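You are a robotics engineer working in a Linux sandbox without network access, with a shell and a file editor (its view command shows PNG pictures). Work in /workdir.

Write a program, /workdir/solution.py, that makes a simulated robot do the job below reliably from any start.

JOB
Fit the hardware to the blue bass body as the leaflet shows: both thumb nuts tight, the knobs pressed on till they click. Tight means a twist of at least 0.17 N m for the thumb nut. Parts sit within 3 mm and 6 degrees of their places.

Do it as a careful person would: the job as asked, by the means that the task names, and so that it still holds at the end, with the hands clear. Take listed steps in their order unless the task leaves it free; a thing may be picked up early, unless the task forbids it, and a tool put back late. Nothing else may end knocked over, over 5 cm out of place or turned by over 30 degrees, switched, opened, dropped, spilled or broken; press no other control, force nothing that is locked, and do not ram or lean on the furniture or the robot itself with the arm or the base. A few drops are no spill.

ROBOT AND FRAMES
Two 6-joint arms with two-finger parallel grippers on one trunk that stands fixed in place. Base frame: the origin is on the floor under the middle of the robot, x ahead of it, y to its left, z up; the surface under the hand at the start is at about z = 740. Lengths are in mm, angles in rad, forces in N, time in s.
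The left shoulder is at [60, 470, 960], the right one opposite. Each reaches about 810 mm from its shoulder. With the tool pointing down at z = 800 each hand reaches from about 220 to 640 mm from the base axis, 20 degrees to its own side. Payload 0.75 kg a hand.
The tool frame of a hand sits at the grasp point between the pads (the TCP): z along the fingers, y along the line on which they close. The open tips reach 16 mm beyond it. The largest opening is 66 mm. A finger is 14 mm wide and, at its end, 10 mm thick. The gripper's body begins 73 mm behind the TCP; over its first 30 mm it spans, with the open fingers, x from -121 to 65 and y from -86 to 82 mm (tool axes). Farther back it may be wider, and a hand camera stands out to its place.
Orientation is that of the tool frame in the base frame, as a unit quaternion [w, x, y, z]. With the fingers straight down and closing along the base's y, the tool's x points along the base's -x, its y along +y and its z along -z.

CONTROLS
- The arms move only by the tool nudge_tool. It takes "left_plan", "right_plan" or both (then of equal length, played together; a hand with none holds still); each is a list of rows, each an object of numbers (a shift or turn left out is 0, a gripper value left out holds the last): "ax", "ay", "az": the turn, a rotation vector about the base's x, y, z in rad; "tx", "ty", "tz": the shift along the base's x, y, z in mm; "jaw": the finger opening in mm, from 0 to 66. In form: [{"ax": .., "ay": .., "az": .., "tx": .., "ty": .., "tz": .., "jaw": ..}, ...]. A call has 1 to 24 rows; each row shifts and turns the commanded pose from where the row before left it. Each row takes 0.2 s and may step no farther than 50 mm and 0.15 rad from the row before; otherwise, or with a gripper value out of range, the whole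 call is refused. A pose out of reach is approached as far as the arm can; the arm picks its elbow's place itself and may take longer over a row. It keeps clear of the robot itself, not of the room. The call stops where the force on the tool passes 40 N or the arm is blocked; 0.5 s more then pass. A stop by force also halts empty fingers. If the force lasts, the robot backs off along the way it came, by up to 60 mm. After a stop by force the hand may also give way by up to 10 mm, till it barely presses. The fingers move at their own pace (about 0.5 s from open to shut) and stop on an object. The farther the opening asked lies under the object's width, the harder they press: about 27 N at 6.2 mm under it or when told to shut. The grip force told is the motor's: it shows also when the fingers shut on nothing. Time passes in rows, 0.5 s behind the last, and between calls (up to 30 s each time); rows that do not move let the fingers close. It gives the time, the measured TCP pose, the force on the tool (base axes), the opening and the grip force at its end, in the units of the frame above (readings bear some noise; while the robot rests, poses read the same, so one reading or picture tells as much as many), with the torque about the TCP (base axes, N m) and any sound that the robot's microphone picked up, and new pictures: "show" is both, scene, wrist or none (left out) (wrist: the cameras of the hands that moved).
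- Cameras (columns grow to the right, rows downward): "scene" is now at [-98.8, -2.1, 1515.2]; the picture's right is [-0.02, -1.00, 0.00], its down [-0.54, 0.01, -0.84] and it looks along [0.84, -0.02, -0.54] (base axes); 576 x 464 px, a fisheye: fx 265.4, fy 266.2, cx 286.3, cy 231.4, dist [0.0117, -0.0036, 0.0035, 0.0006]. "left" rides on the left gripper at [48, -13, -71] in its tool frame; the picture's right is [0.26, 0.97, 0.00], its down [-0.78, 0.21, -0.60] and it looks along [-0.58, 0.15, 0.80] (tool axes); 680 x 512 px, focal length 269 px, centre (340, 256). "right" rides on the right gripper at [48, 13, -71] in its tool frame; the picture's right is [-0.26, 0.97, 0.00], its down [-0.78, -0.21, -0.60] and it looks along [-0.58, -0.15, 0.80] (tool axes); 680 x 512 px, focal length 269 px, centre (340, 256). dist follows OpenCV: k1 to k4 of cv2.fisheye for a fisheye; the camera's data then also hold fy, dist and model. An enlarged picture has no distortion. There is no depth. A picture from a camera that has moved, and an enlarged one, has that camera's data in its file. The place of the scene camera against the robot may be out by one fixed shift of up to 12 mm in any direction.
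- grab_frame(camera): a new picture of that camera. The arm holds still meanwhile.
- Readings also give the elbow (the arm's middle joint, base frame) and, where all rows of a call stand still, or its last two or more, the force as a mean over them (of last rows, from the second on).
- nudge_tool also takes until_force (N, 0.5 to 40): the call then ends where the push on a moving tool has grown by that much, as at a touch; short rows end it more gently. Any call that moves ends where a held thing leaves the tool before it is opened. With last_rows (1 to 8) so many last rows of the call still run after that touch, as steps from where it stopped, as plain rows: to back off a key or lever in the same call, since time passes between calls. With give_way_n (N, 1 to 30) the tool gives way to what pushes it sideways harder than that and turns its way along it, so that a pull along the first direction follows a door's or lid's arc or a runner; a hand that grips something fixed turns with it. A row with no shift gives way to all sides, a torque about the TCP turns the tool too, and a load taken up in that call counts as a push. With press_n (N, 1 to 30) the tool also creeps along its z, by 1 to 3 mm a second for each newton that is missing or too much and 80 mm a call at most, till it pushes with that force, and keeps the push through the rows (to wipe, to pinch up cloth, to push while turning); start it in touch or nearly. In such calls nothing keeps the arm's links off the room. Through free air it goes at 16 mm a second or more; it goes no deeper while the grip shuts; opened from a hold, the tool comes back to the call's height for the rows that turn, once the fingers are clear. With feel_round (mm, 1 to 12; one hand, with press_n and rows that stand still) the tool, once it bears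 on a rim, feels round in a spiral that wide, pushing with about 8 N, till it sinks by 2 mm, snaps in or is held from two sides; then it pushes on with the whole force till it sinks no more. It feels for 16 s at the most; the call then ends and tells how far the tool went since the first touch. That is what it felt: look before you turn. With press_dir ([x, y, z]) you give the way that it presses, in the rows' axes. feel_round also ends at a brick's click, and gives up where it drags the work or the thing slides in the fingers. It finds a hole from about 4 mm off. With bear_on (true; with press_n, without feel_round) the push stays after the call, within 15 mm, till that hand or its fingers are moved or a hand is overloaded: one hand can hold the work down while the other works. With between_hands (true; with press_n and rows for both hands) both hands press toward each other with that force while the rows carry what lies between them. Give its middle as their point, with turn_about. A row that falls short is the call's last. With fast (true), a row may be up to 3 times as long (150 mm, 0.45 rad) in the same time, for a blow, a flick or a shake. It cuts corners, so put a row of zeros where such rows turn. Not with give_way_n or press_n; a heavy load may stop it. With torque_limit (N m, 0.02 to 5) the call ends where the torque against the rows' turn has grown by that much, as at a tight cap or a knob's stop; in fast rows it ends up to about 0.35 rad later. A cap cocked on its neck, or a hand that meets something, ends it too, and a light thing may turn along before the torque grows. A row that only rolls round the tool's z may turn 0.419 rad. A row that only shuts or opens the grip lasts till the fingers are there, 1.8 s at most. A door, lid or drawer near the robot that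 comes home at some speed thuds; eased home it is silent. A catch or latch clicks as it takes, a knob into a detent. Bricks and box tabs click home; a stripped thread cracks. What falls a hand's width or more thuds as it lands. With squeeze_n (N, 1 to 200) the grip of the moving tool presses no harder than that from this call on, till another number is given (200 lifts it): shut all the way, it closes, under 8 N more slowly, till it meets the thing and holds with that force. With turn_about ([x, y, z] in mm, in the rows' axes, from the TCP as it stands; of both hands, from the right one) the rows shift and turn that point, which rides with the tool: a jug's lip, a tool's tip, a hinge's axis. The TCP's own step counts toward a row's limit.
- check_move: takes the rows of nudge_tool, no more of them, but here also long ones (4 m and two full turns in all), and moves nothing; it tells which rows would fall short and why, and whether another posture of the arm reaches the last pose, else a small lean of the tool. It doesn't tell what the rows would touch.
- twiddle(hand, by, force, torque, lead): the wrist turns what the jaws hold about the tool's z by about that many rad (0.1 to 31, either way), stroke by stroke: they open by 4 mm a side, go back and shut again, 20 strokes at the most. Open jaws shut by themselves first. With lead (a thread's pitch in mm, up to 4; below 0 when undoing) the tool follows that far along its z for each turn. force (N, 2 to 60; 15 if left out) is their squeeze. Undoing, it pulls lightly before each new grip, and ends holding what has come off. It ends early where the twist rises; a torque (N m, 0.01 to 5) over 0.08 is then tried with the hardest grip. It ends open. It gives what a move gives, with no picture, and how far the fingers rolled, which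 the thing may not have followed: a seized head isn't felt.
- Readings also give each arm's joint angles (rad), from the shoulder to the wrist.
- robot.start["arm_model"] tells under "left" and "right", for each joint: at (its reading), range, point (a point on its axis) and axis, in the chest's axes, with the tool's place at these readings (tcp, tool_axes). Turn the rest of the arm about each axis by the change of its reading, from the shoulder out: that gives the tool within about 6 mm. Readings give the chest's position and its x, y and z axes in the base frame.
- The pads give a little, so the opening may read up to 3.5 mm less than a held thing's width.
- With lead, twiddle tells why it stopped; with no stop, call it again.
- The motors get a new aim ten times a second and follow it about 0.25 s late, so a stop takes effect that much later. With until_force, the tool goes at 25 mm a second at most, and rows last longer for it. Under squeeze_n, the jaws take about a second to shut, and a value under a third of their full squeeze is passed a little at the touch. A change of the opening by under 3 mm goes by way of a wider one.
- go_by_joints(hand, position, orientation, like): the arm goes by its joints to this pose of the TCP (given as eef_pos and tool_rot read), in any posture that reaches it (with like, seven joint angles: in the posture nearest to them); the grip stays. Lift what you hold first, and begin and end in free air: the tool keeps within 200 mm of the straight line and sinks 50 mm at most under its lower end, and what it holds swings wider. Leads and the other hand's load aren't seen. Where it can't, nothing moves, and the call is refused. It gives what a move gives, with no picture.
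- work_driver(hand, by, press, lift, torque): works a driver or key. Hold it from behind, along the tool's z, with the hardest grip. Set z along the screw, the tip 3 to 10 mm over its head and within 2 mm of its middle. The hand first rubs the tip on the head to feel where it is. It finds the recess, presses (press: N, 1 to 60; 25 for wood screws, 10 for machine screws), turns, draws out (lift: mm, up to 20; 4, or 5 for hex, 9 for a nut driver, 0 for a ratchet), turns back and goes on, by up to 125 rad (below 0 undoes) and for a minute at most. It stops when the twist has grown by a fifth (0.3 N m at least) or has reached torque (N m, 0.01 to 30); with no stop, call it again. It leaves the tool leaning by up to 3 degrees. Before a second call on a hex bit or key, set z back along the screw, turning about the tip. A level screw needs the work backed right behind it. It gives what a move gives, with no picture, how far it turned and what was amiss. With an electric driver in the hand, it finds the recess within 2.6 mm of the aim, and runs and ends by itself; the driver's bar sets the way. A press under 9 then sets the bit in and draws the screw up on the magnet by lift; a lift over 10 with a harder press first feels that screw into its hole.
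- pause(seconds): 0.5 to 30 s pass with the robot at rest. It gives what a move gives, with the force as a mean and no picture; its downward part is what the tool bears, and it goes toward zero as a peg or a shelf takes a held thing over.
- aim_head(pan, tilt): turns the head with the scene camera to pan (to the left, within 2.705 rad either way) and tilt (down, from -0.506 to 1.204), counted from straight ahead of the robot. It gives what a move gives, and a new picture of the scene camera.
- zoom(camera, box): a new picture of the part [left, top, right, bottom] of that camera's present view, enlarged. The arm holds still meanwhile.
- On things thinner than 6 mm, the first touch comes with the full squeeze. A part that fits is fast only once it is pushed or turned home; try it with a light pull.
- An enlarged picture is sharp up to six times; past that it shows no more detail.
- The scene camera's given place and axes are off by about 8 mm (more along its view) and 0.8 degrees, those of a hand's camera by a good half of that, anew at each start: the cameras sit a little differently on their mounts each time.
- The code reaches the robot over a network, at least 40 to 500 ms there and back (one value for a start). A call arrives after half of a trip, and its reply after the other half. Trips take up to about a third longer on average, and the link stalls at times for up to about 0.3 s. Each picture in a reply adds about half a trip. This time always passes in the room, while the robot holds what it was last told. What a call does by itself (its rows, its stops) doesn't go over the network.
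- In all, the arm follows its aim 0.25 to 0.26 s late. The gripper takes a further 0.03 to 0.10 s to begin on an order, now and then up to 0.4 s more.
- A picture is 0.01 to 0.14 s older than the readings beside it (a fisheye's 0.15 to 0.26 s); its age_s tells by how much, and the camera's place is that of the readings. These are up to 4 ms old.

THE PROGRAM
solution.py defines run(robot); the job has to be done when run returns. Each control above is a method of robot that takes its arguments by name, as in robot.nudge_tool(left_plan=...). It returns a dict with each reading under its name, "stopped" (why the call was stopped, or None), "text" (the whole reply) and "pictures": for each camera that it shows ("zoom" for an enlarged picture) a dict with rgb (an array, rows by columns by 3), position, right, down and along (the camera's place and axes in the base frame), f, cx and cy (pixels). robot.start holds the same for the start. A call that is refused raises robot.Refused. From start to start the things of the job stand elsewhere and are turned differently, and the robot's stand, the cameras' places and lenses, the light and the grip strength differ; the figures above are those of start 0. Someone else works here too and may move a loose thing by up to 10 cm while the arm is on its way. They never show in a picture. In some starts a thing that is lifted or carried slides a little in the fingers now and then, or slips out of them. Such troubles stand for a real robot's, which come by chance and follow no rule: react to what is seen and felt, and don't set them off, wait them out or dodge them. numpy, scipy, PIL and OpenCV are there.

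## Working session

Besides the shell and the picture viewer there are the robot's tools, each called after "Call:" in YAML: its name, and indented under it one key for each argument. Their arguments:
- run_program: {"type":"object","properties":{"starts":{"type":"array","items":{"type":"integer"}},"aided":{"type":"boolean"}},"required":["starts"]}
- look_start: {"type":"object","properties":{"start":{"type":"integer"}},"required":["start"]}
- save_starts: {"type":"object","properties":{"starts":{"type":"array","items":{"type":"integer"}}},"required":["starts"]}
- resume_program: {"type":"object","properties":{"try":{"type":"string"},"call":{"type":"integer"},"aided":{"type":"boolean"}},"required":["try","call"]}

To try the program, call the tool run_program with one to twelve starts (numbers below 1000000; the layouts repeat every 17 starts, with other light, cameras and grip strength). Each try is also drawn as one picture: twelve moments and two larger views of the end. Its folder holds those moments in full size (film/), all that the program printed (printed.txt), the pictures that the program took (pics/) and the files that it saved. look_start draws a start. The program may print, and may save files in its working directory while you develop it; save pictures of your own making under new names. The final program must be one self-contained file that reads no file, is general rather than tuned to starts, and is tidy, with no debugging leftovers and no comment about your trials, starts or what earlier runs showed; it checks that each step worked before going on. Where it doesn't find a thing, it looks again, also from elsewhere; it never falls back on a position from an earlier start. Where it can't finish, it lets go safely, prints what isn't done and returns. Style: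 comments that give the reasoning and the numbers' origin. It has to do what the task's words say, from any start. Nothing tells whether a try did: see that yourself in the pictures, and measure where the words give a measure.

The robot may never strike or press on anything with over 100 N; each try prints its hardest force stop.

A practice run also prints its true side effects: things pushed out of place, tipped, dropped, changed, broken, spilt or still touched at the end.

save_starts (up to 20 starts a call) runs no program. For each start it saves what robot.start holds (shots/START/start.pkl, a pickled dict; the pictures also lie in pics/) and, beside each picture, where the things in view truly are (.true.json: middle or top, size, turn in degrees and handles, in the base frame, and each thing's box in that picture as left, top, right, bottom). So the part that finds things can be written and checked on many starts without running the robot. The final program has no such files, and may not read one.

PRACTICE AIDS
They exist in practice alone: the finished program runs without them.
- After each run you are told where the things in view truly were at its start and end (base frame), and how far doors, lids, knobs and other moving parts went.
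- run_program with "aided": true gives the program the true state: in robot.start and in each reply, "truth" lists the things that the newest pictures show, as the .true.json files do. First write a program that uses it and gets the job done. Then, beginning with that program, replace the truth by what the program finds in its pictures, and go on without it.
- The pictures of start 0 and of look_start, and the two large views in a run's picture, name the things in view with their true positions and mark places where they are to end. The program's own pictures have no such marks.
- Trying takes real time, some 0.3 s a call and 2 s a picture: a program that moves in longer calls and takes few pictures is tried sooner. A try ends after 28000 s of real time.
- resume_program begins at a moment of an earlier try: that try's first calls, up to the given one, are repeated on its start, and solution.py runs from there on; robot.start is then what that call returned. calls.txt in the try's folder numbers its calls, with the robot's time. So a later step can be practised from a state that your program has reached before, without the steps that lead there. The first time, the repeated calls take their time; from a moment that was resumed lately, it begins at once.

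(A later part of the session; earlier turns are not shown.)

```bash
cd /workdir && cat src/80_job.py src/87_fit.py src/88_tighten.py src/90_run.py
```

```text
# ---------------------------------------------------------------------------
# Getting to know the bench, and finding the parts on it
# ---------------------------------------------------------------------------

class Part:
    """A part that lies about at T or, once it has an arm and a grip, lies at T in that hand."""

    def __init__(self, kind, T):
        self.kind, self.T = kind, T
        self.arm = self.grip = None

    def points(self):
        return apply(self.T, self.kind.points)

    def middle(self):
        return apply(self.T, self.kind.middle)


class Workshop:
    """What is known of the bench, the body and the parts, and the ways to look at them."""

    # Poses for the survey: x, distance from the middle line, heading toward the arm's own
    # side, tilt. They keep the hand between the shoulders, where no wall can stand, and well
    # above all that stands on the bench. The last is where the arm waits.
    SURVEY = [(300, 110, 0, -10), (440, 130, -20, 5), (530, 260, -30, 5), (530, 420, 0, 0),
              (430, 440, 90, -10), (400, 440, -90, -15), (310, 400, 0, -10)]
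    SURVEY_HEIGHT = 280.0

    def __init__(self, robot):
        self.rig = Rig(robot)
        self.seats, self.loose, self.held = leaflet(), [], None
        self.body = self.bench = self.planner = None
        self.whim, self.blocked, self.mapped = 0.0, [], False

    def waiting_pose(self, arm, station=-1):
        x, y, heading, tilt = self.SURVEY[station]
        side = np.sign(arm.shoulder[1])
        return pose((x, side * y, BENCH + self.SURVEY_HEIGHT), tool_axes(side * np.radians(heading), np.radians(tilt)))

    def park(self, arm):
        if self.planner is None:
            self.rig.follow(arm, [arm.joints_for(self.waiting_pose(arm))], OPEN)
        elif np.linalg.norm(arm.tool()[:3, 3] - self.waiting_pose(arm)[:3, 3]) > 40:
            self.travel(arm, self.waiting_pose(arm))

    def survey(self, shift=(0, 0)):
        """Looks over the whole bench with both hands and maps it anew."""
        views = []
        for arm in self.rig.arms:
            self.park(arm)
        for arm in self.rig.arms:
            for station in range(len(self.SURVEY)):
                q = arm.joints_for(flat_pose(*shift) @ self.waiting_pose(arm, station), easy=False)
                if q is not None:
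                    self.rig.follow(arm, [q], OPEN)
                    views.append(self.rig.look(arm))
        body, agreement = find_body([view for view in views if view.arm is self.rig.right], BENCH + BODY_HEIGHT)
        note("body", tw(body), agreement)  #dev
        if agreement < 0.3:
            raise Trouble("the body is not in sight")
        if self.body is None:
            self.calibrate(body)
            for view in views:
                view.camera = view.arm.tool(view.q) @ view.arm.mount
                self.rig.hide_fingers(view.arm, view)
        elif not self.mapped:
            self.body = raised(body, self.body[2, 3] - body[2, 3])
        self.bench, self.mapped = Bench(views, self.body, [part.points() for part in self.loose]), True
        self.update()
        drawmap(self.bench)  #dev

    def calibrate(self, body):
        calibration, pockets = Calibration(self.rig.arms, body), Shape(marks=[pocket_edges(p) for p in POCKETS])
        for arm in self.rig.arms[::-1]:
            stations, seen, jaws = self.stations(arm, calibration.body, pockets), 0, [30, OPEN]
            while stations and (seen < 6 or jaws and seen < 12):
                # The nearest view comes first, then always the one that tells most.
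                telling = [(seen > 0) * np.linalg.slogdet(calibration.uncertainty(arm, q))[1] - 6 * np.log(distance)
                           for q, distance in stations]
                q, distance = stations.pop(int(np.argmax(telling)))
                self.rig.follow(arm, [q], OPEN)
                cov = calibration.uncertainty(arm, arm.q)
                view = self.rig.look(arm, apply(calibration.body, pockets.points), 15 + 2 * np.sqrt(cov.diagonal().max()))
                fit = Fit([view], pockets, calibration.body, cov)
                note("body", len(stations), distance, fit.support, fit.count, tw(inverse(calibration.body) @ fit.T)); draw(fit, [view], "body")  #dev
                if fit.support > 0.75 and fit.count > 100:
                    calibration.add(arm, view.q, view.camera, fit)
                    seen += 1
                if jaws and self.sight_fingers(arm, jaws[0], calibration):
                    jaws.pop(0)
            self.park(arm)
            note("offsets", np.degrees(arm.offsets), tw(inverse(arm.given_mount) @ arm.mount), calibration.body[:3, 3])  #dev
            if seen < 4 or len(jaws) > 1:
                raise Trouble("the cameras can't be calibrated")
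        self.body = calibration.body

    def sight_fingers(self, arm, jaw, calibration):
        """The fingertips tell where the camera sits, if they stand out from what is behind them."""
        if jaw != OPEN:
            self.rig.set_jaw(arm, jaw)
        fingers = finger_edges(arm.width)
        view = self.rig.look(arm, apply(arm.tool(), fingers.points), 8, mask=False)
        view.camera = arm.mount
        fit = Fit([view], fingers, np.eye(4), calibration.uncertainty(arm, None))
        note("finger", fit.support, tw(fit.T)); draw(fit, [view], "finger")  #dev
        if fit.support > 0.9:
            calibration.add(arm, None, view.camera, fit)
        return fit.support > 0.9

    def stations(self, arm, body, pockets):
        """Postures over the near side of the bench that have most of the pockets in sight."""
        view, found = View(self.rig.lenses[arm.side], arm.mount), []
        self.rig.hide_fingers(arm, view)
        points = apply(body, pockets.points[::4])
        bearing = np.arctan2(*(points.mean(0) - arm.shoulder)[1::-1])
        for swing, reach, height in corners((-0.3, 0, 0.3), (330, 440, 540), (130, 220)):
            position = np.r_[arm.shoulder[:2] + reach * np.array([np.cos(bearing + swing), np.sin(bearing + swing)]), body[2, 3] + height]
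            for turn, tilt, _ in np.radians(corners((0, 45, -45, 90, -90, 140, -140), (-20, 5, 30, 45), [0])):
                T = pose(position, tool_axes(bearing + turn, tilt))
                if T[0, 3] < points[:, 0].mean() + 40 and abs(T[1, 3]) < 450 and view.shows(apply(inverse(T), points)).mean() > 0.75:
                    q = arm.joints_for(T)
                    if q is not None:
                        found.append((q, np.linalg.norm(apply(T, arm.mount[:3, 3]) - points.mean(0))))
        return found

    def fitted(self):
        return [seat for seat in self.seats if seat.part is not None]

    def parts(self, without=None):
        """The kinds and poses of the parts that are known to lie about or on the body."""
        loose = [(part.kind, part.T) for part in self.loose if part is not without]
        return loose + [(seat.kind, self.body @ seat.part) for seat in self.fitted()]

    def update(self, without=None):
        """Renews the planner's obstacles, leaving out the part that is to be taken."""
        obstacles = Obstacles(self.bench, self.body, self.parts(without))
        self.planner = Planner(self.bench, self.body, obstacles, self.whim, self.blocked)

    def travel(self, arm, T):
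        """Takes the hand to T, open unless it holds a part, while the other arm waits aside."""
        for other in self.rig.arms:
            if other is not arm and not np.allclose(T, self.waiting_pose(arm)):
                self.park(other)
        holding = self.held is not None and self.held.arm is arm
        points = [HAND, finger_points(arm.width if holding else OPEN)] + ([apply(self.held.T, self.held.kind.points)] if holding else [])
        self.rig.follow(arm, self.planner.route(arm, T, np.vstack(points)), None if holding else OPEN)

    def nearer_arm(self, point):
        """The right arm does the fitting, so it is preferred by 100 mm."""
        return min(self.rig.arms, key=lambda arm: np.linalg.norm(point[:2] - arm.shoulder[:2]) - 100 * (arm is self.rig.right))

    def lacking(self):
        """The kinds of which more are still to be fitted than are known to lie about."""
        wanted, known = [seat.kind for seat in self.seats if seat.part is None], [part.kind for part in self.loose]
        return [kind for kind in dict.fromkeys(wanted) if wanted.count(kind) > known.count(kind)]

    def take_stock(self):
        """Has a close look at the spots that may be parts, the fair matches first."""
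        waiting = sorted(self.bench.spots, key=lambda spot: spot.middle[1])
        for limit in (1.0, 1.8):
            for spot in list(waiting):
                if any(spot.unlike(kind) < limit for kind in self.lacking()):
                    waiting.remove(spot)
                    with contextlib.suppress(Trouble):  # what is missed here is searched for when its turn comes
                        self.inspect(spot, [kind for kind in self.lacking() if spot.unlike(kind) < 3])

    def inspect(self, spot, kinds):
        """Notes the part on a spot, if it is of one of these kinds and stands upright."""
        arm, length = self.nearer_arm(spot.middle), max(kind.size[0] for kind in kinds)
        T = next(self.planner.viewpoints(arm, spot.middle, 150 + 0.5 * length), None)
        if T is None:
            return
        self.travel(arm, T)
        view = self.rig.look(arm, spot.middle + turned([(length / 2, 0), (length / 2, 20)]), 12)
        fits = []
        for kind in kinds:
            # The footprint of a small part tells little about its turn.
            turns = {SADDLE: range(0, 180, 30), BATTERY: (0, 25, -25, 180, 205, 155)}.get(kind, (0, 180)[:1 + (kind.turns == 1)])
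            for turn in np.radians(turns):
                guess = flat_pose(*spot.middle, spot.yaw + turn) @ kind.resting(np.eye(4))
                fits.append((Fit([view], kind.shape, guess, kind.doubt(guess, 6, 1.5, 0.5, 10 if len(turns) > 2 else 5)), kind))
        fit, kind = max(fits, key=lambda pair: pair[0].support)
        note("inspect", kind.name, arm.side, "%.1f" % spot.unlike(kind), {k.name: round(max(float(f.support) for f, j in fits if j is k), 2) for k in kinds}, fit.count, tw(fit.T)); draw(fit, [view], "inspect_" + kind.name)  #dev
        if fit.support > 0.6:
            self.adopt(Part(kind, flat_pose(*fit.T[:2, 3], spot.middle[2], yaw_of(fit.T))))

    def adopt(self, part):
        self.bench.take(part.points())
        self.loose.append(part)
        self.update()

    @staticmethod
    def convincing(fit):
        return fit.support > 0.5 and fit.count > 20

    def held_pieces(self, arm):
        return [apply(arm.tool() @ self.held.T, piece) for piece in self.held.kind.shape.pieces] if self.held else []

    def landmarks(self):
        """The body as it looks by now: its empty pockets and the parts fitted so far."""
        taken = [seat.pose()[:2, 3] for seat in self.seats if seat.filled]
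        marks = [pocket_edges(pocket) for pocket in POCKETS if not any(np.allclose(xy, pocket[:2], atol=5) for xy in taken)]
        pieces, screens = [], []
        for seat in self.seats:
            if seat.part is not None and seat.kind in (PICKUP, REST):
                marks.append(moved(seat.part, seat.kind.shape.marks))
            if seat.filled:
                outlined = seat.part is not None and seat.kind in (REST, PLATE)
                (pieces if outlined else screens).extend(apply(seat.known(), piece) for piece in seat.kind.shape.pieces)
        return Shape(pieces, marks, 2.5, screens)

    def sight_body(self, arm):
        """Finds the body anew from where the hand is. That follows any shift of it, and takes
        up what the calibration has left of the arm's errors in this posture."""
        view, landmarks = self.rig.look(arm), self.landmarks()
        for piece in self.held_pieces(arm) + [part.points() for part in self.loose]:
            view.hide(piece, 4)
        if len(landmarks.edges(view, self.body)) < 40:
            return self.body
        for cov in (spread((1.5, 1.5, 0.8), (0.25, 0.25, 0.5)), spread((8, 8, 0.8), (0.25, 0.25, 3))):
            fit = Fit([view], landmarks, self.body, cov)
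            note("landmarks", fit.support, fit.count, tw(inverse(self.body) @ fit.T), "sd", deg6(np.sqrt(np.diag(fit.cov)))); draw(fit, [view], "landmarks")  #dev
            if fit.support > 0.6:
                self.body = flat_pose(*fit.T[:2, 3], self.body[2, 3], yaw_of(fit.T))
                return fit.T
        self.mapped = False
        raise Trouble("the body is not where it was")

    def seat_view(self, arm, body, seat):
        """An enlarged view of a seat, in the body's frame, with the parts round it masked."""
        T = body @ seat.pose()
        view = self.rig.look(arm, apply(T, seat.kind.points), 10)
        others = [apply(body @ other.part, piece)
                  for other in self.fitted() if other is not seat for piece in other.kind.shape.pieces]
        for piece in [piece for piece in others if piece[:, 2].max() > apply(T, seat.kind.middle)[2]] + self.held_pieces(arm):
            view.hide(piece, 2)
        view.camera = inverse(body) @ view.camera
        return view

    @staticmethod
    def fit_seated(views, kind, guess, *doubt):
        shape = Shape(kind.shape.pieces, [kind.shape.marks], kind.shape.step, floor=-guess[2, 3] - 4)
        fit = Fit(views, shape, guess, kind.doubt(guess, *doubt))
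        note("seated", kind.name, fit.support, fit.count, tw(inverse(guess) @ fit.T), "sd", deg6(np.sqrt(np.diag(fit.cov)))); draw(fit, views, "seat_" + kind.name)  #dev
        return fit


# ---------------------------------------------------------------------------
# Fitting the parts
# ---------------------------------------------------------------------------

STROKE = 2.6  # the wrist rolls this far either way (rad); its ends are at 3.05


def next_aim(misses):
    """Where a seat most likely lies, as a shift from where it is seen, after some misses.
    The pictures err by about 0.8 mm, and the seats leave a part about 0.7 mm a side."""
    aims = corners(np.arange(-3, 3.1, 0.2), np.arange(-3, 3.1, 0.2), [0])
    odds = np.exp(-0.5 * np.sum(aims ** 2, 1) / 0.8 ** 2)
    for miss in misses:
        odds *= 1 - 0.9 * np.exp(-0.5 * np.sum((aims - miss)[:, :2] ** 2, 1) / 0.6 ** 2)
    return aims[odds.argmax()]


class Fitting(Handling):
    def offer(self, seat):
        """Holds the part over its seat, and looks at both from there; gives the part's goal."""
        arm, kind, part = self.rig.right, seat.kind, self.held
        end = self.planner.placing(arm, kind, part.grip, self.body @ seat.release())[1]
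        seat.turn = seat.turn @ inverse(self.body @ seat.release()) @ end
        if kind is NUT:
            seat.turn = seat.turn @ flat_pose(yaw=arm.joints_for(end @ part.grip.T)[5] + 2.0)
        self.travel(arm, raised(self.body @ seat.pose() @ inverse(part.T), kind.entry + 32))
        body = self.sight_body(arm)
        if seat.base is not None:
            fit = self.fit_seated([self.seat_view(arm, body, seat.base)], seat.base.kind, seat.base.part, 0.6, 0.3, 0.4, 0.4)
            if self.convincing(fit):
                body = body @ fit.T @ inverse(seat.base.part)
        seen = self.check_hold()
        slip = part.T @ part.grip.T
        note("slip", apply(slip, PAD) - PAD, tw(slip)[3:])  #dev
        if not seen or abs(apply(slip, PAD) - PAD).max() > 3.5 or tilt_of(slip) > (4 if kind is NUT else 10):
            raise Trouble(f"the {kind.name} has slid in the fingers")
        return body @ seat.pose()

    def height(self, goal):
        return (self.rig.right.tool() @ self.held.T)[2, 3] - goal[2, 3]

    def lower(self, goal, height):
        """Lowers the held part toward this height over its goal; gives the height it gets to."""
        self.rig.line(self.rig.right, raised(goal, height) @ inverse(self.held.T), 2, free=False)
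        note("lowered", height, rel(self, goal))  #dev
        return self.height(goal)

    def enter(self, goal):
        """Brings the held part into the mouth of its seat; gives the height it gets to. Every joint
        that moves adds a scatter of its own, so the last bit is done by the shoulder alone, and the
        part is first lined up on the arc that this takes."""
        rig, arm, kind = self.rig, self.rig.right, self.held.kind
        point, mouth = self.held.T[:3, 3], raised(goal, kind.entry)
        arc = arm.leverage(point)[:, 1] / arm.leverage(point)[2, 1]
        T = pose(3.5 * arc[:3]) @ turn_about(mouth[:3, 3], 3.5 * arc[3:]) @ mouth @ inverse(self.held.T)
        off_arc = np.eye(6) - np.outer(arc - np.eye(6)[2], np.eye(6)[2])
        turn = min(1.2, np.degrees(0.9 / kind.size[0])) if kind.turns else 10
        rig.approach(arm, T, tolerance(0.45, 1.5, 0.9, turn) @ off_arc, point)
        note("lined up", deg6(off_arc @ arm.error(T, point)))  #dev
        for depth in (4, 6.5):  # a sticking shoulder falls short by up to 4 mm; 6.5 mm on a rim press with 10 N
            if self.height(goal) > kind.entry - 1.5:
                self.swing_to(goal, kind.entry - depth)
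                note("dipped", rel(self, goal))  #dev
        return self.height(goal)

    def swing_to(self, goal, height):
        arm = self.rig.right
        self.rig.follow(arm, [arm.swung(height - self.height(goal), self.held.T[:3, 3])], free=False, pace=0.004)

    def insert(self, goal):
        """Tells whether the held part goes into its seat, or comes to bear on the rim."""
        kind = self.held.kind
        bottom = kind.entry - kind.depth
        return self.enter(goal) < kind.entry - 1.5 and self.lower(goal, bottom - 2) < bottom + min(3, kind.depth / 2)

    def press_on(self, goal):
        """Pushes a knob down its shaft till it clicks: that takes 7 N, and it gets up to 20. One
        that has reached the bottom is never drawn up again, as it would take the plate along."""
        clicks = self.rig.clicks
        if self.enter(goal) > KNOB.entry - 1.5:
            return False
        for lead in range(0, 16, 4):
            self.lower(goal, -lead)
            note("knob", Tap.calls[-1][2]["right_ft_force"] if len(Tap.calls) > 1 else 0, self.rig.clicks)  #dev
            if self.rig.clicks > clicks:
                return True
        return self.height(goal) < 2

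    def nut_pose(self, goal, hold, roll):
        """Joint angles, with this roll of the wrist, at which the point `hold` of the upright
        tool is at the goal."""
        arm = self.rig.right
        q = np.r_[arm.q[:5], roll]
        for _ in range(2):
            axes = tool_axes(yaw_of(arm.tool(np.r_[q[:5], roll])) + np.pi)
            q = arm.joints_for(pose(goal[:3, 3] - axes @ hold, axes), q, easy=False)
            if q is None:
                raise Trouble("the stud is out of reach")
        return q

    def roll(self, goal, hold, angle, **options):
        arm = self.rig.right
        path = [self.nut_pose(goal, hold, roll) for roll in np.linspace(arm.q[5], angle, 5)[1:]]
        return self.rig.follow(arm, path, free=False, pace=0.29, fast=True, **options)

    def start_thread(self, goal):
        """Sets a nut on its stud and gives it most of a turn; tells whether it then holds against a pull."""
        self.enter(goal)
        try:
            self.roll(raised(goal, self.height(goal) - 1.5), self.held.T[:3, 3], STROKE, heavy=True)
            before = self.height(goal)
            note("first stroke", rel(self, goal))  #dev
            self.swing_to(goal, before + 5)
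            note("pulled", rel(self, goal))  #dev
        except Trouble:
            return True  # it may be on the thread, so it is let go and looked at, not pulled off
        return self.height(goal) < before + 2.5

    def fit(self, seat):
        arm, kind = self.rig.right, seat.kind
        way = {NUT: self.start_thread, KNOB: self.press_on}.get(kind, self.insert)
        misses, clicks = [], self.rig.clicks
        for attempt in range(12):
            if attempt % 3 == 0 or kind is NUT:
                goal = self.offer(seat)
            checkpoint(self, "offered " + kind.name) if not misses else None  #dev
            if way(pose(next_aim(misses)) @ goal):
                seat.filled, seat.fast, self.last_seen = True, kind is KNOB and self.rig.clicks > clicks, []
                note("IN", kind.name, len(misses))  #dev
                return self.let_go()
            misses.append((arm.tool() @ self.held.T - goal)[:3, 3])
            if self.height(goal) < kind.entry - 2:
                self.lower(goal, kind.entry)
            self.swing_to(goal, kind.entry + 5)
        raise Trouble("it doesn't go into its seat")

    def examine(self, seat, default=None):
        """Looks at a seat from two sides; gives the pose of the part there, if it is made out."""
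        arm, kind, views = self.rig.right, seat.kind, []
        poses = list(itertools.islice(self.planner.viewpoints(arm, apply(self.body @ seat.pose(), kind.middle), 150), 7))
        if not poses:
            raise Trouble(f"the {kind.name} can't be looked at")
        for T in max(itertools.product(poses, poses), key=lambda pair: np.linalg.norm((pair[0] - pair[1])[:3, :3] @ GAZE)):
            self.travel(arm, T)
            views.append(self.seat_view(arm, self.sight_body(arm), seat))
        fits = [self.fit_seated(views, kind, seat.pose(), mm, mm, degrees, degrees) for mm, degrees in ((1, 1.5), (4, 6))]
        fit = fits[1] if fits[1].support > fits[0].support + 0.08 else fits[0]
        return fit.T if self.convincing(fit) else default

    def snug(self, goal, hold):
        """Turns the gripped nut on in short steps, and tells whether it resists. The wrist's
        friction alone reads up to 0.16 N m; on a tight nut the pads slip at about 0.3."""
        arm = self.rig.right
        for step in (0.25, 0.15, 0.15):
            reply = self.rig.follow(arm, [arm.q + step * np.eye(6)[5]], free=False, pace=0.14)
            st(self, goal, hold, reply, "snug")  #dev
            if reply["right_wrist_torque"][2] > 0.23:
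                return True
        return False

    def tighten(self, seat):
        """Runs a nut down its stud, stroke by stroke with the hardest grip, till it is tight."""
        rig, arm = self.rig, self.rig.right
        hold = np.array([0, 0, TIP + NUT.hold[2] + 1])
        self.travel(arm, arm.tool(self.nut_pose(raised(self.body @ seat.pose(), 45), hold, -STROKE)))
        goal = self.sight_body(arm) @ seat.pose()
        for _ in range(12):
            start = arm.tool(self.nut_pose(goal, hold, -STROKE))
            rig.approach(arm, start, tolerance(0.7, 1.2, 1, 10), hold, jaw=NUT.width + 8)
            reply = rig.set_jaw(arm, 0, squeeze_n=FULL)
            st(self, goal, hold, reply, "shut")  #dev
            if not NUT.width - 2.5 < arm.width < NUT.width + 1.5:
                raise Trouble("the fingers missed it")
            try:
                reply = self.roll(goal, hold, STROKE - 0.3, heavy=True, torque_limit=0.14)
                st(self, goal, hold, reply, "fwd")  #dev
                resists = reply["right_wrist_torque"][2] > 0.17
            except Blocked:
                st(self, goal, hold, Tap.calls[-1][2], "stop")  #dev
                resists = True
            seat.fast = resists and self.snug(goal, hold)
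            if not seat.fast:  # on a tight nut the twist stays on till the fingers are off it
                rig.relax(arm)
            rig.set_jaw(arm, NUT.width + 8)
            if seat.fast:
                return rig.lift(arm, 30)
            self.roll(goal, hold, -STROKE)
        raise Trouble("it doesn't get tight")


# ---------------------------------------------------------------------------
# The job
# ---------------------------------------------------------------------------

class Job(Fitting):
    ATTEMPTS = 8

    def work(self):
        self.persist("bench", self.prepare)
        note("lacking", [kind.name for kind in self.lacking()]); checkpoint(self, "surveyed")  #dev
        self.assemble()

    def prepare(self):
        self.survey(RANDOM.uniform(-25, 25, 2) * (self.whim > 0))
        self.take_stock()

    def assemble(self):
        for _ in range(len(self.seats) + 6):
            seat = next((seat for seat in self.seats if seat.part is None), None)
            if seat is None:
                return
            self.reference = []
            self.persist(seat.kind.name, self.complete, seat)
            checkpoint(self, "done " + seat.kind.name)  #dev
            if seat.kind in (SADDLE, KNOB) and all(other.filled for other in self.seats if other.kind is seat.kind):
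                self.persist("body", self.review)

    def persist(self, name, step, *arguments):
        for attempt in range(self.ATTEMPTS):
            self.whim = min(attempt, 3)
            try:
                return step(*arguments)
            except Trouble as trouble:
                print(f"The {name}: {trouble}.")
                note("TROUBLE", name, trouble)  #dev
                self.back_off()
                checkpoint(self, "backed off")  #dev
        raise Trouble(f"gave up on the {name}")

    def complete(self, seat):
        self.update()
        if self.held:
            self.put_away()
        if not self.mapped:
            self.survey()
        self.reference = self.reference or self.overview()
        self.work_on(seat)

    def work_on(self, seat):
        for _ in range(6):
            if seat.filled:
                return self.verify(seat)
            if self.last_seen or not any(part.kind is seat.kind for part in self.loose):
                self.search(seat.kind)
            for part in self.loose:
                T = inverse(self.body) @ part.T
                if part.kind is seat.kind and seat.holds(T):
                    self.loose.remove(part)
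                    seat.filled = True
                    return self.verify(seat, T)
            self.fetch(seat)
            if self.held:
                self.fit(seat)
        raise Trouble("it doesn't come to lie where the right hand can take it")

    def verify(self, seat, seen=None):
        """Makes sure of a part that lies on its seat, and tightens it if it is a nut. A knob
        that has clicked needs no look, and a tight nut only for its height."""
        T = seat.pose() if seat.kind is KNOB and seat.fast else self.examine(seat, seen)
        note("RESULT", seat.kind.name, None if T is None else tw(inverse(seat.pose()) @ T))  #dev
        if not seat.fast and (T is None or not seat.holds(T)):
            self.vacate(seat)
            raise Trouble("it isn't seen in its place")
        if seat.kind is NUT:
            if not seat.fast:
                self.tighten(seat)
            T = self.examine(seat, seat.pose())
            note("RESULT", seat.kind.name, tw(inverse(seat.pose()) @ T))  #dev
            if (T - seat.pose())[2, 3] > 3:
                seat.fast = False
                raise Trouble("it has stuck above its seat")
        seat.part = T
        self.update()

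    def vacate(self, seat):
        seat.part, seat.filled = None, False
        self.last_seen = [apply(self.body @ seat.pose(), seat.kind.middle)]

    def review(self):
        """Looks once more at the parts that merely lie in their seats, since the fingers have
        worked beside them. One that is out of place is fitted anew."""
        arm = self.rig.right
        if not self.mapped:
            self.survey()
        for kind in (SADDLE, PICKUP, REST, PLATE):
            seats = [seat for seat in self.fitted() if seat.kind is kind]
            if seats:
                middle = np.mean([apply(self.body @ seat.part, kind.middle) for seat in seats], 0)
                self.travel(arm, next(self.planner.viewpoints(arm, middle, 170), arm.tool()))
                body = self.sight_body(arm)
                fits = [self.fit_seated([self.seat_view(arm, body, seat)], kind, seat.part, 1, 0.5, 1, 1.5) for seat in seats]
                for seat in [seat for seat, fit in zip(seats, fits) if not (self.convincing(fit) and seat.holds(fit.T))]:
                    T = self.examine(seat)
                    note("REVIEW", kind.name, None if T is None else tw(inverse(seat.pose()) @ T))  #dev
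                    if T is None or not seat.holds(T):
                        self.vacate(seat)

    def back_off(self):
        """Gets the hands clear after a trouble, and notes where a part has been lost."""
        if self.held and not self.gripping():
            self.last_seen.insert(0, apply(self.held.arm.tool(), self.held.middle()))
            self.held = None
        for arm in self.rig.arms:
            with contextlib.suppress(Trouble):
                if arm.width < OPEN - 3 and not (self.held and self.held.arm is arm):
                    self.rig.set_jaw(arm, min(OPEN, arm.width + 8), squeeze_n=FULL)
            with contextlib.suppress(Trouble):
                if self.body is not None and arm.tool()[2, 3] < self.body[2, 3] + 60:
                    self.rig.lift(arm, 35)

    def leave(self):
        """Sets down what is still held and takes the hands away."""
        if self.held:
            with contextlib.suppress(Trouble):
                self.put_away()
        for arm in self.rig.arms:
            with contextlib.suppress(Trouble):
                self.park(arm)


def run(robot):
    job = Job(robot)
    try:
        job.work()
    except Trouble as trouble:
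        print(f"Stopped: {trouble}.")
        job.back_off()
    job.leave()
    undone = [seat.kind.name for seat in job.seats if seat.part is None]
    print("Not fitted: " + ", ".join(undone) + "." if undone else "All parts are fitted.")
```

```bash
cd /workdir && cat src/10_geometry.py src/30_things.py src/55_bench.py
```

```text
import contextlib
import functools
import itertools

import cv2
import numpy as np
from scipy import ndimage


# ---------------------------------------------------------------------------
# Rigid motions. A pose is a 4x4 matrix, a twist is (shift, rotation vector).
# ---------------------------------------------------------------------------

def rotation(vector):
    return cv2.Rodrigues(np.asarray(vector, float))[0]


def rotation_vector(matrix):
    return cv2.Rodrigues(np.ascontiguousarray(matrix, float))[0].ravel()


def pose(position=(0, 0, 0), axes=np.eye(3)):
    T = np.eye(4)
    T[:3, :3] = axes
    T[:3, 3] = position
    return T


def flat_pose(x=0.0, y=0.0, z=0.0, yaw=0.0):
    return pose((x, y, z), rotation((0, 0, yaw)))


def from_twist(twist):
    return pose(twist[:3], rotation(twist[3:]))


def to_twist(T):
    return np.r_[T[:3, 3], rotation_vector(T[:3, :3])]


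def inverse(T):
    return pose(-T[:3, :3].T @ T[:3, 3], T[:3, :3].T)


def apply(T, points):
    return np.asarray(points, float) @ T[:3, :3].T + T[:3, 3]


def raised(T, height):
    return flat_pose(z=height) @ T


def adjoint(T):
    """Takes a small twist from the frame of T to the frame that T is given in."""
    R = T[:3, :3]
    return np.block([[R, np.cross(T[:3, 3], R.T).T], [np.zeros((3, 3)), R]])


def yaw_of(T):
    return np.arctan2(T[1, 0], T[0, 0])


def turn_about(point, vector):
    return pose(point, rotation(vector)) @ pose(-np.asarray(point))


def tilt_of(T):
    """Angle in degrees between the z axis of T and the vertical."""
    return np.degrees(np.arccos(np.clip(T[2, 2], -1, 1)))


def wrap(angle, period=2 * np.pi):
    return (angle + period / 2) % period - period / 2


def unit(v):
    return v / (np.linalg.norm(v, axis=-1, keepdims=True) + 1e-12)


def spread(mm, degrees):
    """Covariance of a twist from standard deviations of its shift and its turn."""
    return np.diag(np.r_[np.broadcast_to(mm, 3), np.radians(np.broadcast_to(degrees, 3))] ** 2.0)


def quaternion_axes(quaternion):
    w, *v = unit(np.asarray(quaternion, float))
    return rotation(unit(np.array(v)) * 2 * np.arctan2(np.linalg.norm(v), w))


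def tool_axes(yaw, tilt=0.0):
    """Fingers down, the hand's camera behind them as seen along `yaw`; a positive tilt
    swings the fingertips ahead about the closing line, which stays level."""
    return rotation((0, 0, yaw)) @ rotation((0, -tilt, 0)) @ np.diag([-1.0, 1, -1])


def corners(xs, ys, zs):
    return np.array([(x, y, z) for x in xs for y in ys for z in zs], float)


# ---------------------------------------------------------------------------
# What the hand, the body and the parts look like (mm, measured in enlarged pictures)
# ---------------------------------------------------------------------------

TIP = 16.0  # the fingertips reach this far beyond the TCP


def finger_edges(width):
    """The three straight edges that outline each fingertip in the hand's own camera."""
    lines = [((-0.6, 0.0, TIP), (7.4, 0.04, TIP), (0, 1, -1)),
             ((8.34, 2.7, TIP - 1), (11.44, 9.16, TIP - 16), (0, -1, 0)),
             ((-1.98, 0.08, TIP - 1), (-17.78, 4.53, TIP - 45), (0, 1, 0))]
    rows = np.vstack([segment(a, b, inward, DARKER, step) for (a, b, inward), step in zip(lines, (0.7, 1.0, 2.5))])
    rows[:, 1] += width / 2
    return Shape(marks=[rows, rows * np.r_[np.tile((1, -1, 1), 3), 1, 1, 1]])


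def finger_pieces(width):
    """Convex pieces that cover the fingers as the hand's camera sees them."""
    tip = [(-1.6, -0.2, TIP), (8.4, -0.2, TIP), (8.2, 2, TIP), (-1.6, 2, TIP)]
    blade = tip + [(13.5, 2.4, -10), (13.5, 13, -10), (-11, 13, -10), (-29, 7.4, -60), (-29, 34, -60), (13, 7.4, -60)]
    knuckle = [(13, 3, -10), (13.5, 13, -10), (23, 6, -45), (23, 31, -44), (23, 8, -58), (22, 40, -53),
               (-29, 8, -58), (-29, 34, -58)]
    return [(np.array(piece, float) + (0, width / 2, 0)) * (1, side, 1) for piece in (blade, knuckle) for side in (1, -1)]


def lattice(xs, ys, zs, step=11.0):
    """Points that cover the faces of a box."""
    points = corners(*[np.linspace(a, b, int(np.ceil((b - a) / step)) + 1) for a, b in (xs, ys, zs)])
    return points[((points == points.min(0)) | (points == points.max(0))).any(1)]


# The hand in the tool's frame: the fingers' rail, the two cameras, the arm of the big one, the wrist.
HAND = np.vstack([lattice((-33, 33), (-86, 86), (-102, -73)), lattice((38, 66), (-27, 27), (-92, -62)),
                  lattice((-121, -58), (-28, 28), (-145, -90)), lattice((-70, -20), (-14, 14), (-130, -98)),
                  lattice((-32, 28), (-30, 30), (-200, -98), 20)])
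PAD = np.array([3.5, 0, TIP])  # the middle of the fingertips, which are 10 mm wide there


def finger_points(width):
    """Points over both fingers, which widen from the tip to the knuckle."""
    tip, knuckle = corners((-1.5, 3.5, 8.5), (0, 5, 10), [TIP]), corners((-29, -4, 22), (7, 20, 34), [-60])
    finger = np.vstack([tip + (knuckle - tip) * share for share in np.r_[0:0.7:0.05, 0.7:1.01:0.1]])
    return np.vstack([(finger + (0, width / 2, 0)) * (1, side, 1) for side in (1, -1)])


# The body's frame: the origin is on its face, amid the pocket of the rear pickup; x points
# across the strings to the controls, y toward the neck. The pockets are those of the two
# pickups, the controls and the battery: x, y, size in x, size in y, depth.
POCKETS = [(0, 0, 90.5, 39.6, 12.3), (0, 90, 90.5, 39.6, 12.3),
           (100, 8, 25.55, 95.4, 19.2), (100, -69.6, 27.85, 50.85, 19.2)]
NECK_POCKET = (0, 192, 64, 80, 16)
BODY_HEIGHT = 42.0
BODY_OUTLINE = np.array([
    (0, -140), (50, -140), (100, -131), (135, -105), (155, -70), (162, -30), (158, 5), (140, 50), (118, 92),
    (111, 122), (118, 165), (127, 208), (122, 240), (108, 252), (94, 240), (82, 206), (65, 194), (48, 202),
    (36, 214), (30, 230), (-32, 237), (-55, 234), (-73, 244), (-83, 268), (-86, 305), (-94, 327), (-106, 332),
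    (-120, 320), (-131, 280), (-131, 222), (-114, 165), (-107, 130), (-114, 92), (-140, 42), (-156, 5),
    (-160, -25), (-152, -65), (-128, -103), (-90, -127), (-50, -137)]) @ np.eye(2, 3)
PEGS = [(-55, -76), (55, -76), (-82, 27), (-82, 63)]  # studs and pins, up to 12.4 high


def pocket_edges(pocket):
    x, y, a, b, _ = pocket
    return rectangle(x, y, 0, a, b, WARMER, 2.5)


def pocket_corners(pocket, margin=0.0):
    x, y, a, b, _ = pocket
    return (x, y, 0) + np.array([(-1, -1, 0), (1, -1, 0), (1, 1, 0), (-1, 1, 0)]) * (a / 2 + margin, b / 2 + margin, 0)


# The ways a part can lie: upright, on either side, on either end, on its top.
LIES = [pose(axes=rotation(np.radians(turn)))
        for turn in ((0, 0, 0), (90, 0, 0), (-90, 0, 0), (0, 90, 0), (0, -90, 0), (180, 0, 0))]


def lie_of(T):
    return int(np.argmax([(T @ inverse(lie))[2, 2] for lie in LIES]))


def lean_of(T):
    """By how many degrees a part is off the nearest way to lie flat."""
    return tilt_of(T @ inverse(LIES[lie_of(T)]))


class Kind:
    """A sort of part. Its frame has the origin in its underside and x along its length.

    box: from x, to x, from y, to y, height. turns: how many turns about z leave it as it
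    looks (0 for a round part). colour: brass, dark or light. The fingers close along the
    axis `across` round the point `hold`, whose z is the height of their tips. It meets
    the rim or the pins of its seat `entry` above it, and the hand takes it `depth` further."""

    def __init__(self, name, shape, box, turns, colour, across, hold, entry, depth):
        self.name, self.shape, self.turns, self.colour = name, shape, turns, colour
        self.low, self.high = np.array([box[0], box[2], 0.0]), np.array([box[1], box[3], box[4]], float)
        self.middle, self.size = (self.low + self.high) / 2, self.high - self.low
        self.points = lattice(*zip(self.low, self.high))
        self.across, self.hold, self.width = across, np.array(hold, float), self.size[across]
        self.entry, self.depth = entry, depth

    def resting(self, turn):
        """The part turned so, with its middle over the origin and its lowest point at z = 0."""
        x, y, _ = apply(turn, self.middle)
        return flat_pose(-x, -y, -apply(turn, self.points)[:, 2].min()) @ turn

    def doubt(self, T, across, upright, tilt, turn):
        """Covariance of a part's pose T, from its standard deviations in the level and the vertical."""
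        up = T[2, :3] ** 2
        return spread(across + (upright - across) * up, (tilt + (turn - tilt) * up) * (1, 1, 1 if self.turns else 0.01))


BRIDGE = Kind("bridge", Shape(  # its marks are the two holes and the ribs round the saddles' wells
    [block((-68.25, 68.25), (-32.1, 23.9), (0, 4.5), 0.5), block((-39.4, 39.4), (-32.1, -28.3), (3, 14.6), 0.7)],
    [circle(x, 0, 4.5, 3.75, count=28) for x in (-55, 55)]
    + [segment((-38, y, 8.7), (38, y, 8.7), (0, 1, 0), step=3) for y in (-15.15, -12.85, 11.15, 13.45)]
    + [segment((x + s, -11, 8.7), (x + s, 9, 8.7), (1, 0, 0), step=3) for x in range(-38, 39, 19) for s in (-1.25, 1.25)]),
    (-68.25, 68.25, -32.1, 23.9, 14.6), 1, "light", 1, (0, -4.1, 1.4), 10.7, 10.7)
NUT = Kind("thumb nut", Shape([turned([(12, 4.4), (12, 14), (11.1, 15)]), turned([(8.4, 0), (8.4, 4.4)])],
                              [circle(0, 0, 15, 3.3, DARKER, 20), circle(0, 0, 15, 11.1, count=48)], 1.8),
           (-12, 12, -12, 12, 15), 0, "brass", 1, (0, 0, 7.0), 6.2, 1.5)
SADDLE = Kind("saddle", Shape([block((-11, 11), (-7.5, 7.5), (0, 15), 1)],
                              [segment((-9, y, 15), (9, y, 15), (0, -y, 0), DARKER, 1) for y in (-1, 1)], 1.0),
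              (-11, 11, -7.5, 7.5, 15), 2, "brass", 0, (0, 0, 7.5), 4.5, 4.5)
PICKUP = Kind("pickup", Shape([block((-44.5, 44.5), (-19, 19), (0, 25), 3)],
                              [circle(x, y, 25, 3.67, LIGHTER, 12) for x in (-28.5, -9.5, 9.5, 28.5) for y in (-8, 8)], 2.0),
              (-44.5, 44.5, -19, 19, 25), 2, "dark", 1, (0, 0, 14.0), 12.3, 12.3)
REST = Kind("thumb rest", Shape([block((-30, 30), (-8, 8), (0, 15), 0.4)], [circle(x, 0, 15, 3, DARKER) for x in (-18, 18)]),
            (-30, 30, -8, 8, 15), 2, "light", 1, (0, 0, 4.0), 12.4, 12.4)
BATTERY = Kind("battery", Shape(  # its marks are the white end and the strokes of the lettering "9V"
    [block((-24, 21), (-13, 13), (0, 17), 1.2)],
    [segment((a, -y, 17), (b, y, 17), (inward, 0, 0), LIGHTER, 1)
     for a, b, y, inward in ((7.45, 7.45, 11, 1), (-3.95, -6.0, 7, 1), (0, 1.85, 7, -1), (-10.3, -10.3, 4, -1))]),
    (-24, 24, -13, 13, 17), 1, "light", 1, (-1.5, 0, 10.0), 19.2, 7.5)
PLATE = Kind("control plate", Shape(  # only the three shafts tell its ends apart, so they are sampled densely
    [np.vstack([turned([(19.7, 14.8), (19.7, 16)], x) for x in (-35, 95)])]
    + [turned([(3, 18.5), (3, 30.2), (2.2, 31)], x, count=16) for x in (-35, 0, 35)], step=(1.5, 0.5, 0.5, 0.5)),
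    (-55, 115, -19.7, 19.7, 31), 1, "light", 1, (17, 0, 10.8), 14.8, 8.8)
KNOB = Kind("knob", Shape([turned([(9.85, 0), (9.85, 15), (8.45, 17.3), (5.5, 18.5), (0, 19)])], step=0.8),
            (-9.85, 9.85, -9.85, 9.85, 19), 0, "dark", 1, (0, 0, 4.5), 12.0, 12.0)


class Seat:
    """Where a part belongs, in the frame of the part it sits on (`base`) or of the body.
    `part` is the pose, in the body's frame, at which the part was found once it was fitted;
    `filled` tells that a part was let go there, `fast` that it was tightened or clicked on."""

    def __init__(self, kind, x, y, z, degrees=0.0, base=None):
        self.kind, self.base, self.part = kind, base, None
        self.filled = self.fast = False
        self.place, self.turn = flat_pose(x, y, z, np.radians(degrees)), np.eye(4)

    def pose(self):
        return (np.eye(4) if self.base is None else self.base.known()) @ self.place @ self.turn

    def known(self):
        """Where the part is, as well as that is known."""
        return self.pose() if self.part is None else self.part

    def release(self):
        """Where the hand lets go of the part."""
        return raised(self.pose(), self.kind.entry - self.kind.depth)

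    def holds(self, T):
        """Whether a part at T is on the seat: within the task's 3 mm and 6 degrees, less what
        the pictures may err by. They tell its height least well, and it can't be under its seat;
        a nut may stand anywhere on its stud."""
        error = inverse(self.pose()) @ T
        shift = apply(error, self.kind.middle) - self.kind.middle
        shift[2] -= np.clip(shift[2], -2.5, NUT.entry if self.kind is NUT else 1)
        turn = np.degrees(wrap(yaw_of(error), 2 * np.pi / self.kind.turns)) if self.kind.turns else 0
        return np.linalg.norm(shift) < 2.3 and np.hypot(tilt_of(error), turn) < 5


def leaflet():
    """The seats in the order of the leaflet's steps 2 to 9."""
    bridge, plate = Seat(BRIDGE, 0, -76, 0), Seat(PLATE, 100, 8, -14.8, -90)
    return [bridge, Seat(NUT, -55, -76, 4.5), Seat(NUT, 55, -76, 4.5),
            *[Seat(SADDLE, x, -0.85, 4.5, 90, bridge) for x in (-28.5, -9.5, 9.5, 28.5)],
            Seat(PICKUP, 0, 0, -12.3), Seat(PICKUP, 0, 90, -12.3), Seat(REST, -82, 45, 0, 90),
            Seat(BATTERY, 100, -69.6, -19.2, -90), plate, *[Seat(KNOB, x, 0, 19, 0, plate) for x in (-35, 0, 35)]]


# ---------------------------------------------------------------------------
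# The bench: where the body lies, what else stands on it, and how high
# ---------------------------------------------------------------------------

BENCH = 740.0  # its height as the task gives it; the calibration refines it


class Grid:
    """Square cells over all that the arms can reach."""

    def __init__(self, cell):
        self.cell, self.corner = cell, np.array([100.0, -900.0])
        xs, ys = np.arange(self.corner[0], 900, cell), np.arange(self.corner[1], 650, cell)
        self.xy = np.stack(np.meshgrid(xs, ys, indexing="ij"), -1)
        self.shape = self.xy.shape[:2]

    def index(self, points):
        cells = np.rint((np.asarray(points)[..., :2] - self.corner) / self.cell).astype(int)
        return tuple(np.moveaxis(np.clip(cells, 0, np.array(self.shape) - 1), -1, 0))

    def polygon(self, points, convex=True):
        """The cells under a polygon, or under the convex hull of some points."""
        cells = np.rint((points[:, 1::-1] - self.corner[::-1]) / self.cell * 16).astype(np.int32)
        return cv2.fillPoly(np.zeros(self.shape, np.uint8), [cv2.convexHull(cells) if convex else cells], 1, shift=4) > 0

    def distance(self, cells):
        """Each cell's distance in mm from the nearest of the given ones."""
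        return cv2.distanceTransform((~cells).astype(np.uint8), cv2.DIST_L2, 5) * self.cell

    def seen(self, view, image, z):
        """What an image of the view holds for each cell at the level z; zero out of sight."""
        lens = np.array([[view.f, 0, view.centre[0] - 0.5], [0, view.f, view.centre[1] - 0.5], [0, 0, 1]])
        plane = np.array([[0, self.cell, self.corner[0]], [self.cell, 0, self.corner[1]], [0, 0, z], [0, 0, 1]])
        H = lens @ inverse(view.camera)[:3] @ plane
        values = cv2.warpPerspective(image, H, self.shape[::-1], flags=cv2.INTER_NEAREST | cv2.WARP_INVERSE_MAP)
        values[np.add.outer(H[2, 1] * np.arange(self.shape[0]), H[2, 0] * np.arange(self.shape[1])) + H[2, 2] < 1] = 0
        return values


def tint(colours):
    """Logarithms of red and of blue against green, which light and shade leave alone."""
    logs = np.log(colours + 3)
    return logs[..., 0] - logs[..., 1], logs[..., 2] - logs[..., 1]


def find_body(views, level):
    """Slides and turns the body's outline over the blue in each view, laid out from above.
    Gives the best pose and the share of the pattern that agrees there."""
    grid, half, middle = Grid(5.0), 58, np.array([0.0, 95.0])
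    pattern = np.zeros((2 * half + 1,) * 2, np.float32)

    def fill(polygon, value):
        cv2.fillPoly(pattern, [np.rint((polygon - middle)[:, ::-1] / grid.cell + half).astype(np.int32)], value)

    fill(BODY_OUTLINE[:, :2], 1)
    pattern[(ndimage.distance_transform_edt(pattern == 0) < 5) & (pattern == 0)] = -1
    for pocket in POCKETS + [NECK_POCKET]:
        fill(pocket_corners(pocket)[:, :2], -1)
    maps = []
    for view in views:
        red, blue = tint(view.smooth)
        maps.append(grid.seen(view, np.where(blue - red > 0.5, 1, -1).astype(np.float32) * view.open, level))
    evidence = np.clip(np.sum(maps, 0) / 1.5, -1, 1)
    best = (-1.0, None)
    for degrees in range(0, 360, 3):
        turn = cv2.getRotationMatrix2D((half, half), degrees, 1)
        kernel = cv2.warpAffine(pattern, turn, pattern.shape) / abs(pattern).sum()
        score = cv2.filter2D(evidence, -1, kernel, borderType=cv2.BORDER_CONSTANT)
        cell = np.unravel_index(score.argmax(), score.shape)
        if score[cell] > best[0]:
            best = (score[cell], flat_pose(*grid.xy[cell], level, np.radians(degrees)) @ flat_pose(*-middle))
    return best[1], best[0]


class Spot:
    """Something that lies about: its middle, the direction and size of its footprint, its colour."""

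    def __init__(self, xy, z, colour):
        (x, y), (a, b), degrees = cv2.minAreaRect(xy.astype(np.float32))
        self.xy, self.middle, self.colour = xy, np.array([x, y, z]), colour
        self.yaw = np.radians(degrees + 90 * (b > a))
        self.size = np.array([max(a, b), min(a, b)])

    def unlike(self, kind):
        """How badly it matches a kind of part; below 1 is a fair match. What is hidden behind
        a thing counts to its footprint, so too large a one weighs less than too small a one."""
        excess = self.size - kind.size[:2]
        return np.sum(np.where(excess > 0, excess / 30, -excess / (6 + 0.15 * kind.size[:2]))) + (self.colour != kind.colour)


class Bench:
    """Wherever a view shows the bench's own colour, nothing stands in the line of sight. So
    several views carve out the free space, and what is left are the things, of whatever sort."""

    LEVELS = [0, 8, 16, 22, 28, 34, 45, 60, 80, 110, 140, 170, 200, 250]
    UNKNOWN = 400.0
    WALL_GAP = 15.0  # the bench stands about 20 mm off the walls

    def __init__(self, views, body, known):
        self.grid = grid = Grid(2.0)
        self.level = body[2, 3] - BODY_HEIGHT
        from_body = grid.distance(grid.polygon(apply(body, BODY_OUTLINE), False))
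        colours = [self.relative_colours(view, views, (from_body > 20) & (from_body < 120)) for view in views]
        masks = [self.bare(view, colour) for view, colour in zip(views, colours)]
        free = [sum(grid.seen(view, mask, self.level + z) for view, mask in zip(views, masks)) > 0 for z in self.LEVELS]
        self.top = grid.polygon(grid.xy[self.largest(free[0])])
        self.inland = grid.distance(~self.top)
        standing = ~free[1] & (self.inland > 7) & (from_body > 6)
        tallest = self.tallest(standing)
        self.loose = np.select([seen | (tallest <= z) for seen, z in zip(free, self.LEVELS)], self.LEVELS, self.UNKNOWN)
        front = np.cumsum(self.top, 0) == 0  # between the bench and the robot, which keeps clear of itself
        self.loose[(grid.distance(self.top) > self.WALL_GAP) & ~(front & self.top.any(0))] = self.UNKNOWN
        for points in known:
            near = grid.distance(grid.polygon(points)) < 8
            self.loose[near], standing[near] = 0, False
        labels, count = ndimage.label(ndimage.binary_opening(standing, np.ones((4, 4))))
        tops = [grid.seen(view, np.dstack([colour, view.open]), self.level + 15) for view, colour in zip(views, colours)]
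        self.spots = [Spot(grid.xy[labels == k], self.level, self.colour_at(tops, labels == k))
                      for k in range(1, count + 1) if (labels == k).sum() * grid.cell ** 2 < 12000]

    def tallest(self, standing):
        """Bounds the heights where no view shows the bench behind a thing. Nothing stands
        over 3.5 times as high as it is wide, and what is over 130 mm wide and long is a
        leaflet: a tent card, which leans back by 28 degrees and so rises less than 2.2 in 1."""
        inside = self.grid.distance(~standing)
        labels, count = ndimage.label(standing)
        half_widths = np.r_[0, ndimage.maximum(inside, labels, np.arange(1, count + 1))]
        cards = half_widths[labels] > 65
        behind_foot = ndimage.maximum_filter1d(np.cumsum(cards, 0) * self.grid.cell, 41, axis=1)
        return np.where(cards, 2.2 * behind_foot, 7 * ndimage.maximum_filter(inside, 25) * standing)

    @staticmethod
    def largest(cells):
        labels = ndimage.label(cells)[0]
        return labels == 1 + np.bincount(labels.ravel())[1:].argmax()

    def relative_colours(self, view, views, round_body):
        """Red tint, blue tint and brightness against the bench as this camera renders it."""
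        bench = np.vstack([self.grid.seen(other, other.smooth, self.level)[round_body & (self.grid.seen(other, other.open, self.level) > 0)]
                           for other in views if other.arm is view.arm])
        soft = cv2.GaussianBlur(view.smooth, (0, 0), 0.8)
        tints = [own - np.median(usual) for own, usual in zip(tint(soft), tint(bench))]
        return np.dstack(tints + [view.smooth.mean(2) / np.median(bench.mean(1))]).astype(np.float32)

    @staticmethod
    def bare(view, colour):
        """The pixels that show the bench. Grey things are 0.15 less green than it is; gloss
        takes up to 0.07 off it, and shadows up to two thirds of its brightness."""
        red, blue, brightness = np.moveaxis(colour, -1, 0)
        like = (abs((red + blue) / 2 + 0.02) < 0.1) & (abs(red - blue) < 0.15) & (brightness > 0.33) & (brightness < 1.8)
        # A flat line of sight would turn a small error of the camera's pose into a large one.
        pixels = np.dstack(np.meshgrid(*map(np.arange, like.shape[::-1])))
        steep = np.linalg.norm(view.on_level(pixels, BENCH) - view.camera[:3, 3], axis=2) < 2 * (view.camera[2, 3] - BENCH)
        labels = ndimage.label(ndimage.binary_opening(like & steep & (view.open > 0), np.ones((5, 5))))[0]
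        return ndimage.binary_erosion((labels > 0) & (np.bincount(labels.ravel())[labels] > 400), np.ones((3, 3))).astype(np.uint8)

    @staticmethod
    def colour_at(tops, cells):
        core = ndimage.binary_erosion(cells, iterations=2)
        samples = np.vstack([top[core if core.any() else cells] for top in tops])
        red, blue, brightness = samples[samples[:, 3] >= samples[:, 3].max(), :3].T
        if np.percentile(red - blue, 75) > 0.5:  # quartiles, as glare bleaches a thing in some of the views
            return "brass"
        return "dark" if np.percentile(brightness, 25) < 1.0 and np.median(red + blue) > 0 else "light"

    def newcomers(self, earlier, kind):
        """The points at which something stands that an earlier map hasn't, those first that are
        most like such a part in size. That finds it even where it touches another thing."""
        new = (self.loose > 8) & (self.inland > 7) & (self.grid.distance(earlier.loose > 8) > 4)
        labels, count = ndimage.label(ndimage.binary_opening(new, np.ones((4, 4))))
        cells = [self.grid.xy[labels == k] for k in range(1, count + 1)]
        cells.sort(key=lambda xy: abs(np.log(len(xy) * self.grid.cell ** 2 / kind.size[:2].prod())))
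        return [np.r_[xy.mean(0), self.level] for xy in cells]

    def take(self, points):
        """Forgets the spot of a part that is now known by its shape, with what it hid."""
        from_part = self.grid.distance(self.grid.polygon(points))
        for spot in [spot for spot in self.spots if from_part[self.grid.index(spot.xy)].min() == 0]:
            self.spots.remove(spot)
            self.loose[(self.grid.distance(self.grid.polygon(spot.xy)) < 9) & (from_part < 45)] = 0


class Obstacles:
    """Heights of, and distances from, all that stands about: the unknown things, the body
    with its pockets and pegs, the known parts as (kind, pose), and the robot itself."""

    def __init__(self, bench, body, parts):
        grid = self.grid = bench.grid
        heights = np.full(grid.shape, bench.level)

        def build(cells, top):
            heights[cells] = np.maximum(heights[cells], top)

        build(grid.distance(grid.polygon(apply(body, BODY_OUTLINE), False)) < 2.5, body[2, 3])
        for pocket in POCKETS + [NECK_POCKET]:
            heights[grid.polygon(apply(body, pocket_corners(pocket, -2)))] = body[2, 3] - pocket[4]
        pieces = [apply(body, turned([(3, 0), (3, 12.4)], x, y, 8)) for x, y in PEGS]
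        for piece in pieces + [apply(T, piece) for kind, T in parts for piece in kind.shape.pieces]:
            build(grid.polygon(piece), bench.level + 2 * np.ceil((piece[:, 2].max() - bench.level) / 2 - 0.2))
        self.ground = heights.copy()
        heights = np.maximum(heights, bench.loose + bench.level)
        # The robot refuses poses at its platform and round its shoulders (found with check_move).
        build(grid.xy[..., 0] < 195, 850)
        build(np.hypot(grid.xy[..., 0] - 60, abs(grid.xy[..., 1]) - 470) < 115, 1060)
        self.levels = np.unique(heights)
        self.distances = np.stack([grid.distance(heights >= z) for z in self.levels], -1)

    def around(self, points):
        """The least distance of the points from anything."""
        over = np.maximum(points[:, 2:] - self.levels, 0)
        return np.hypot(self.distances[self.grid.index(points)], over).min()

    def beside(self, points):
        """The least distance sideways, from the things that stand higher than a point."""
        return np.where(self.levels > points[:, 2:] + 0.5, self.distances[self.grid.index(points)], 99).min()

    def floor(self, points):
        """The height at which something over these points would lie, as a rule. The unknown
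        things don't count, as it may be one of them."""
        return np.percentile(self.ground[self.grid.index(points)], 70, axis=-1)
```

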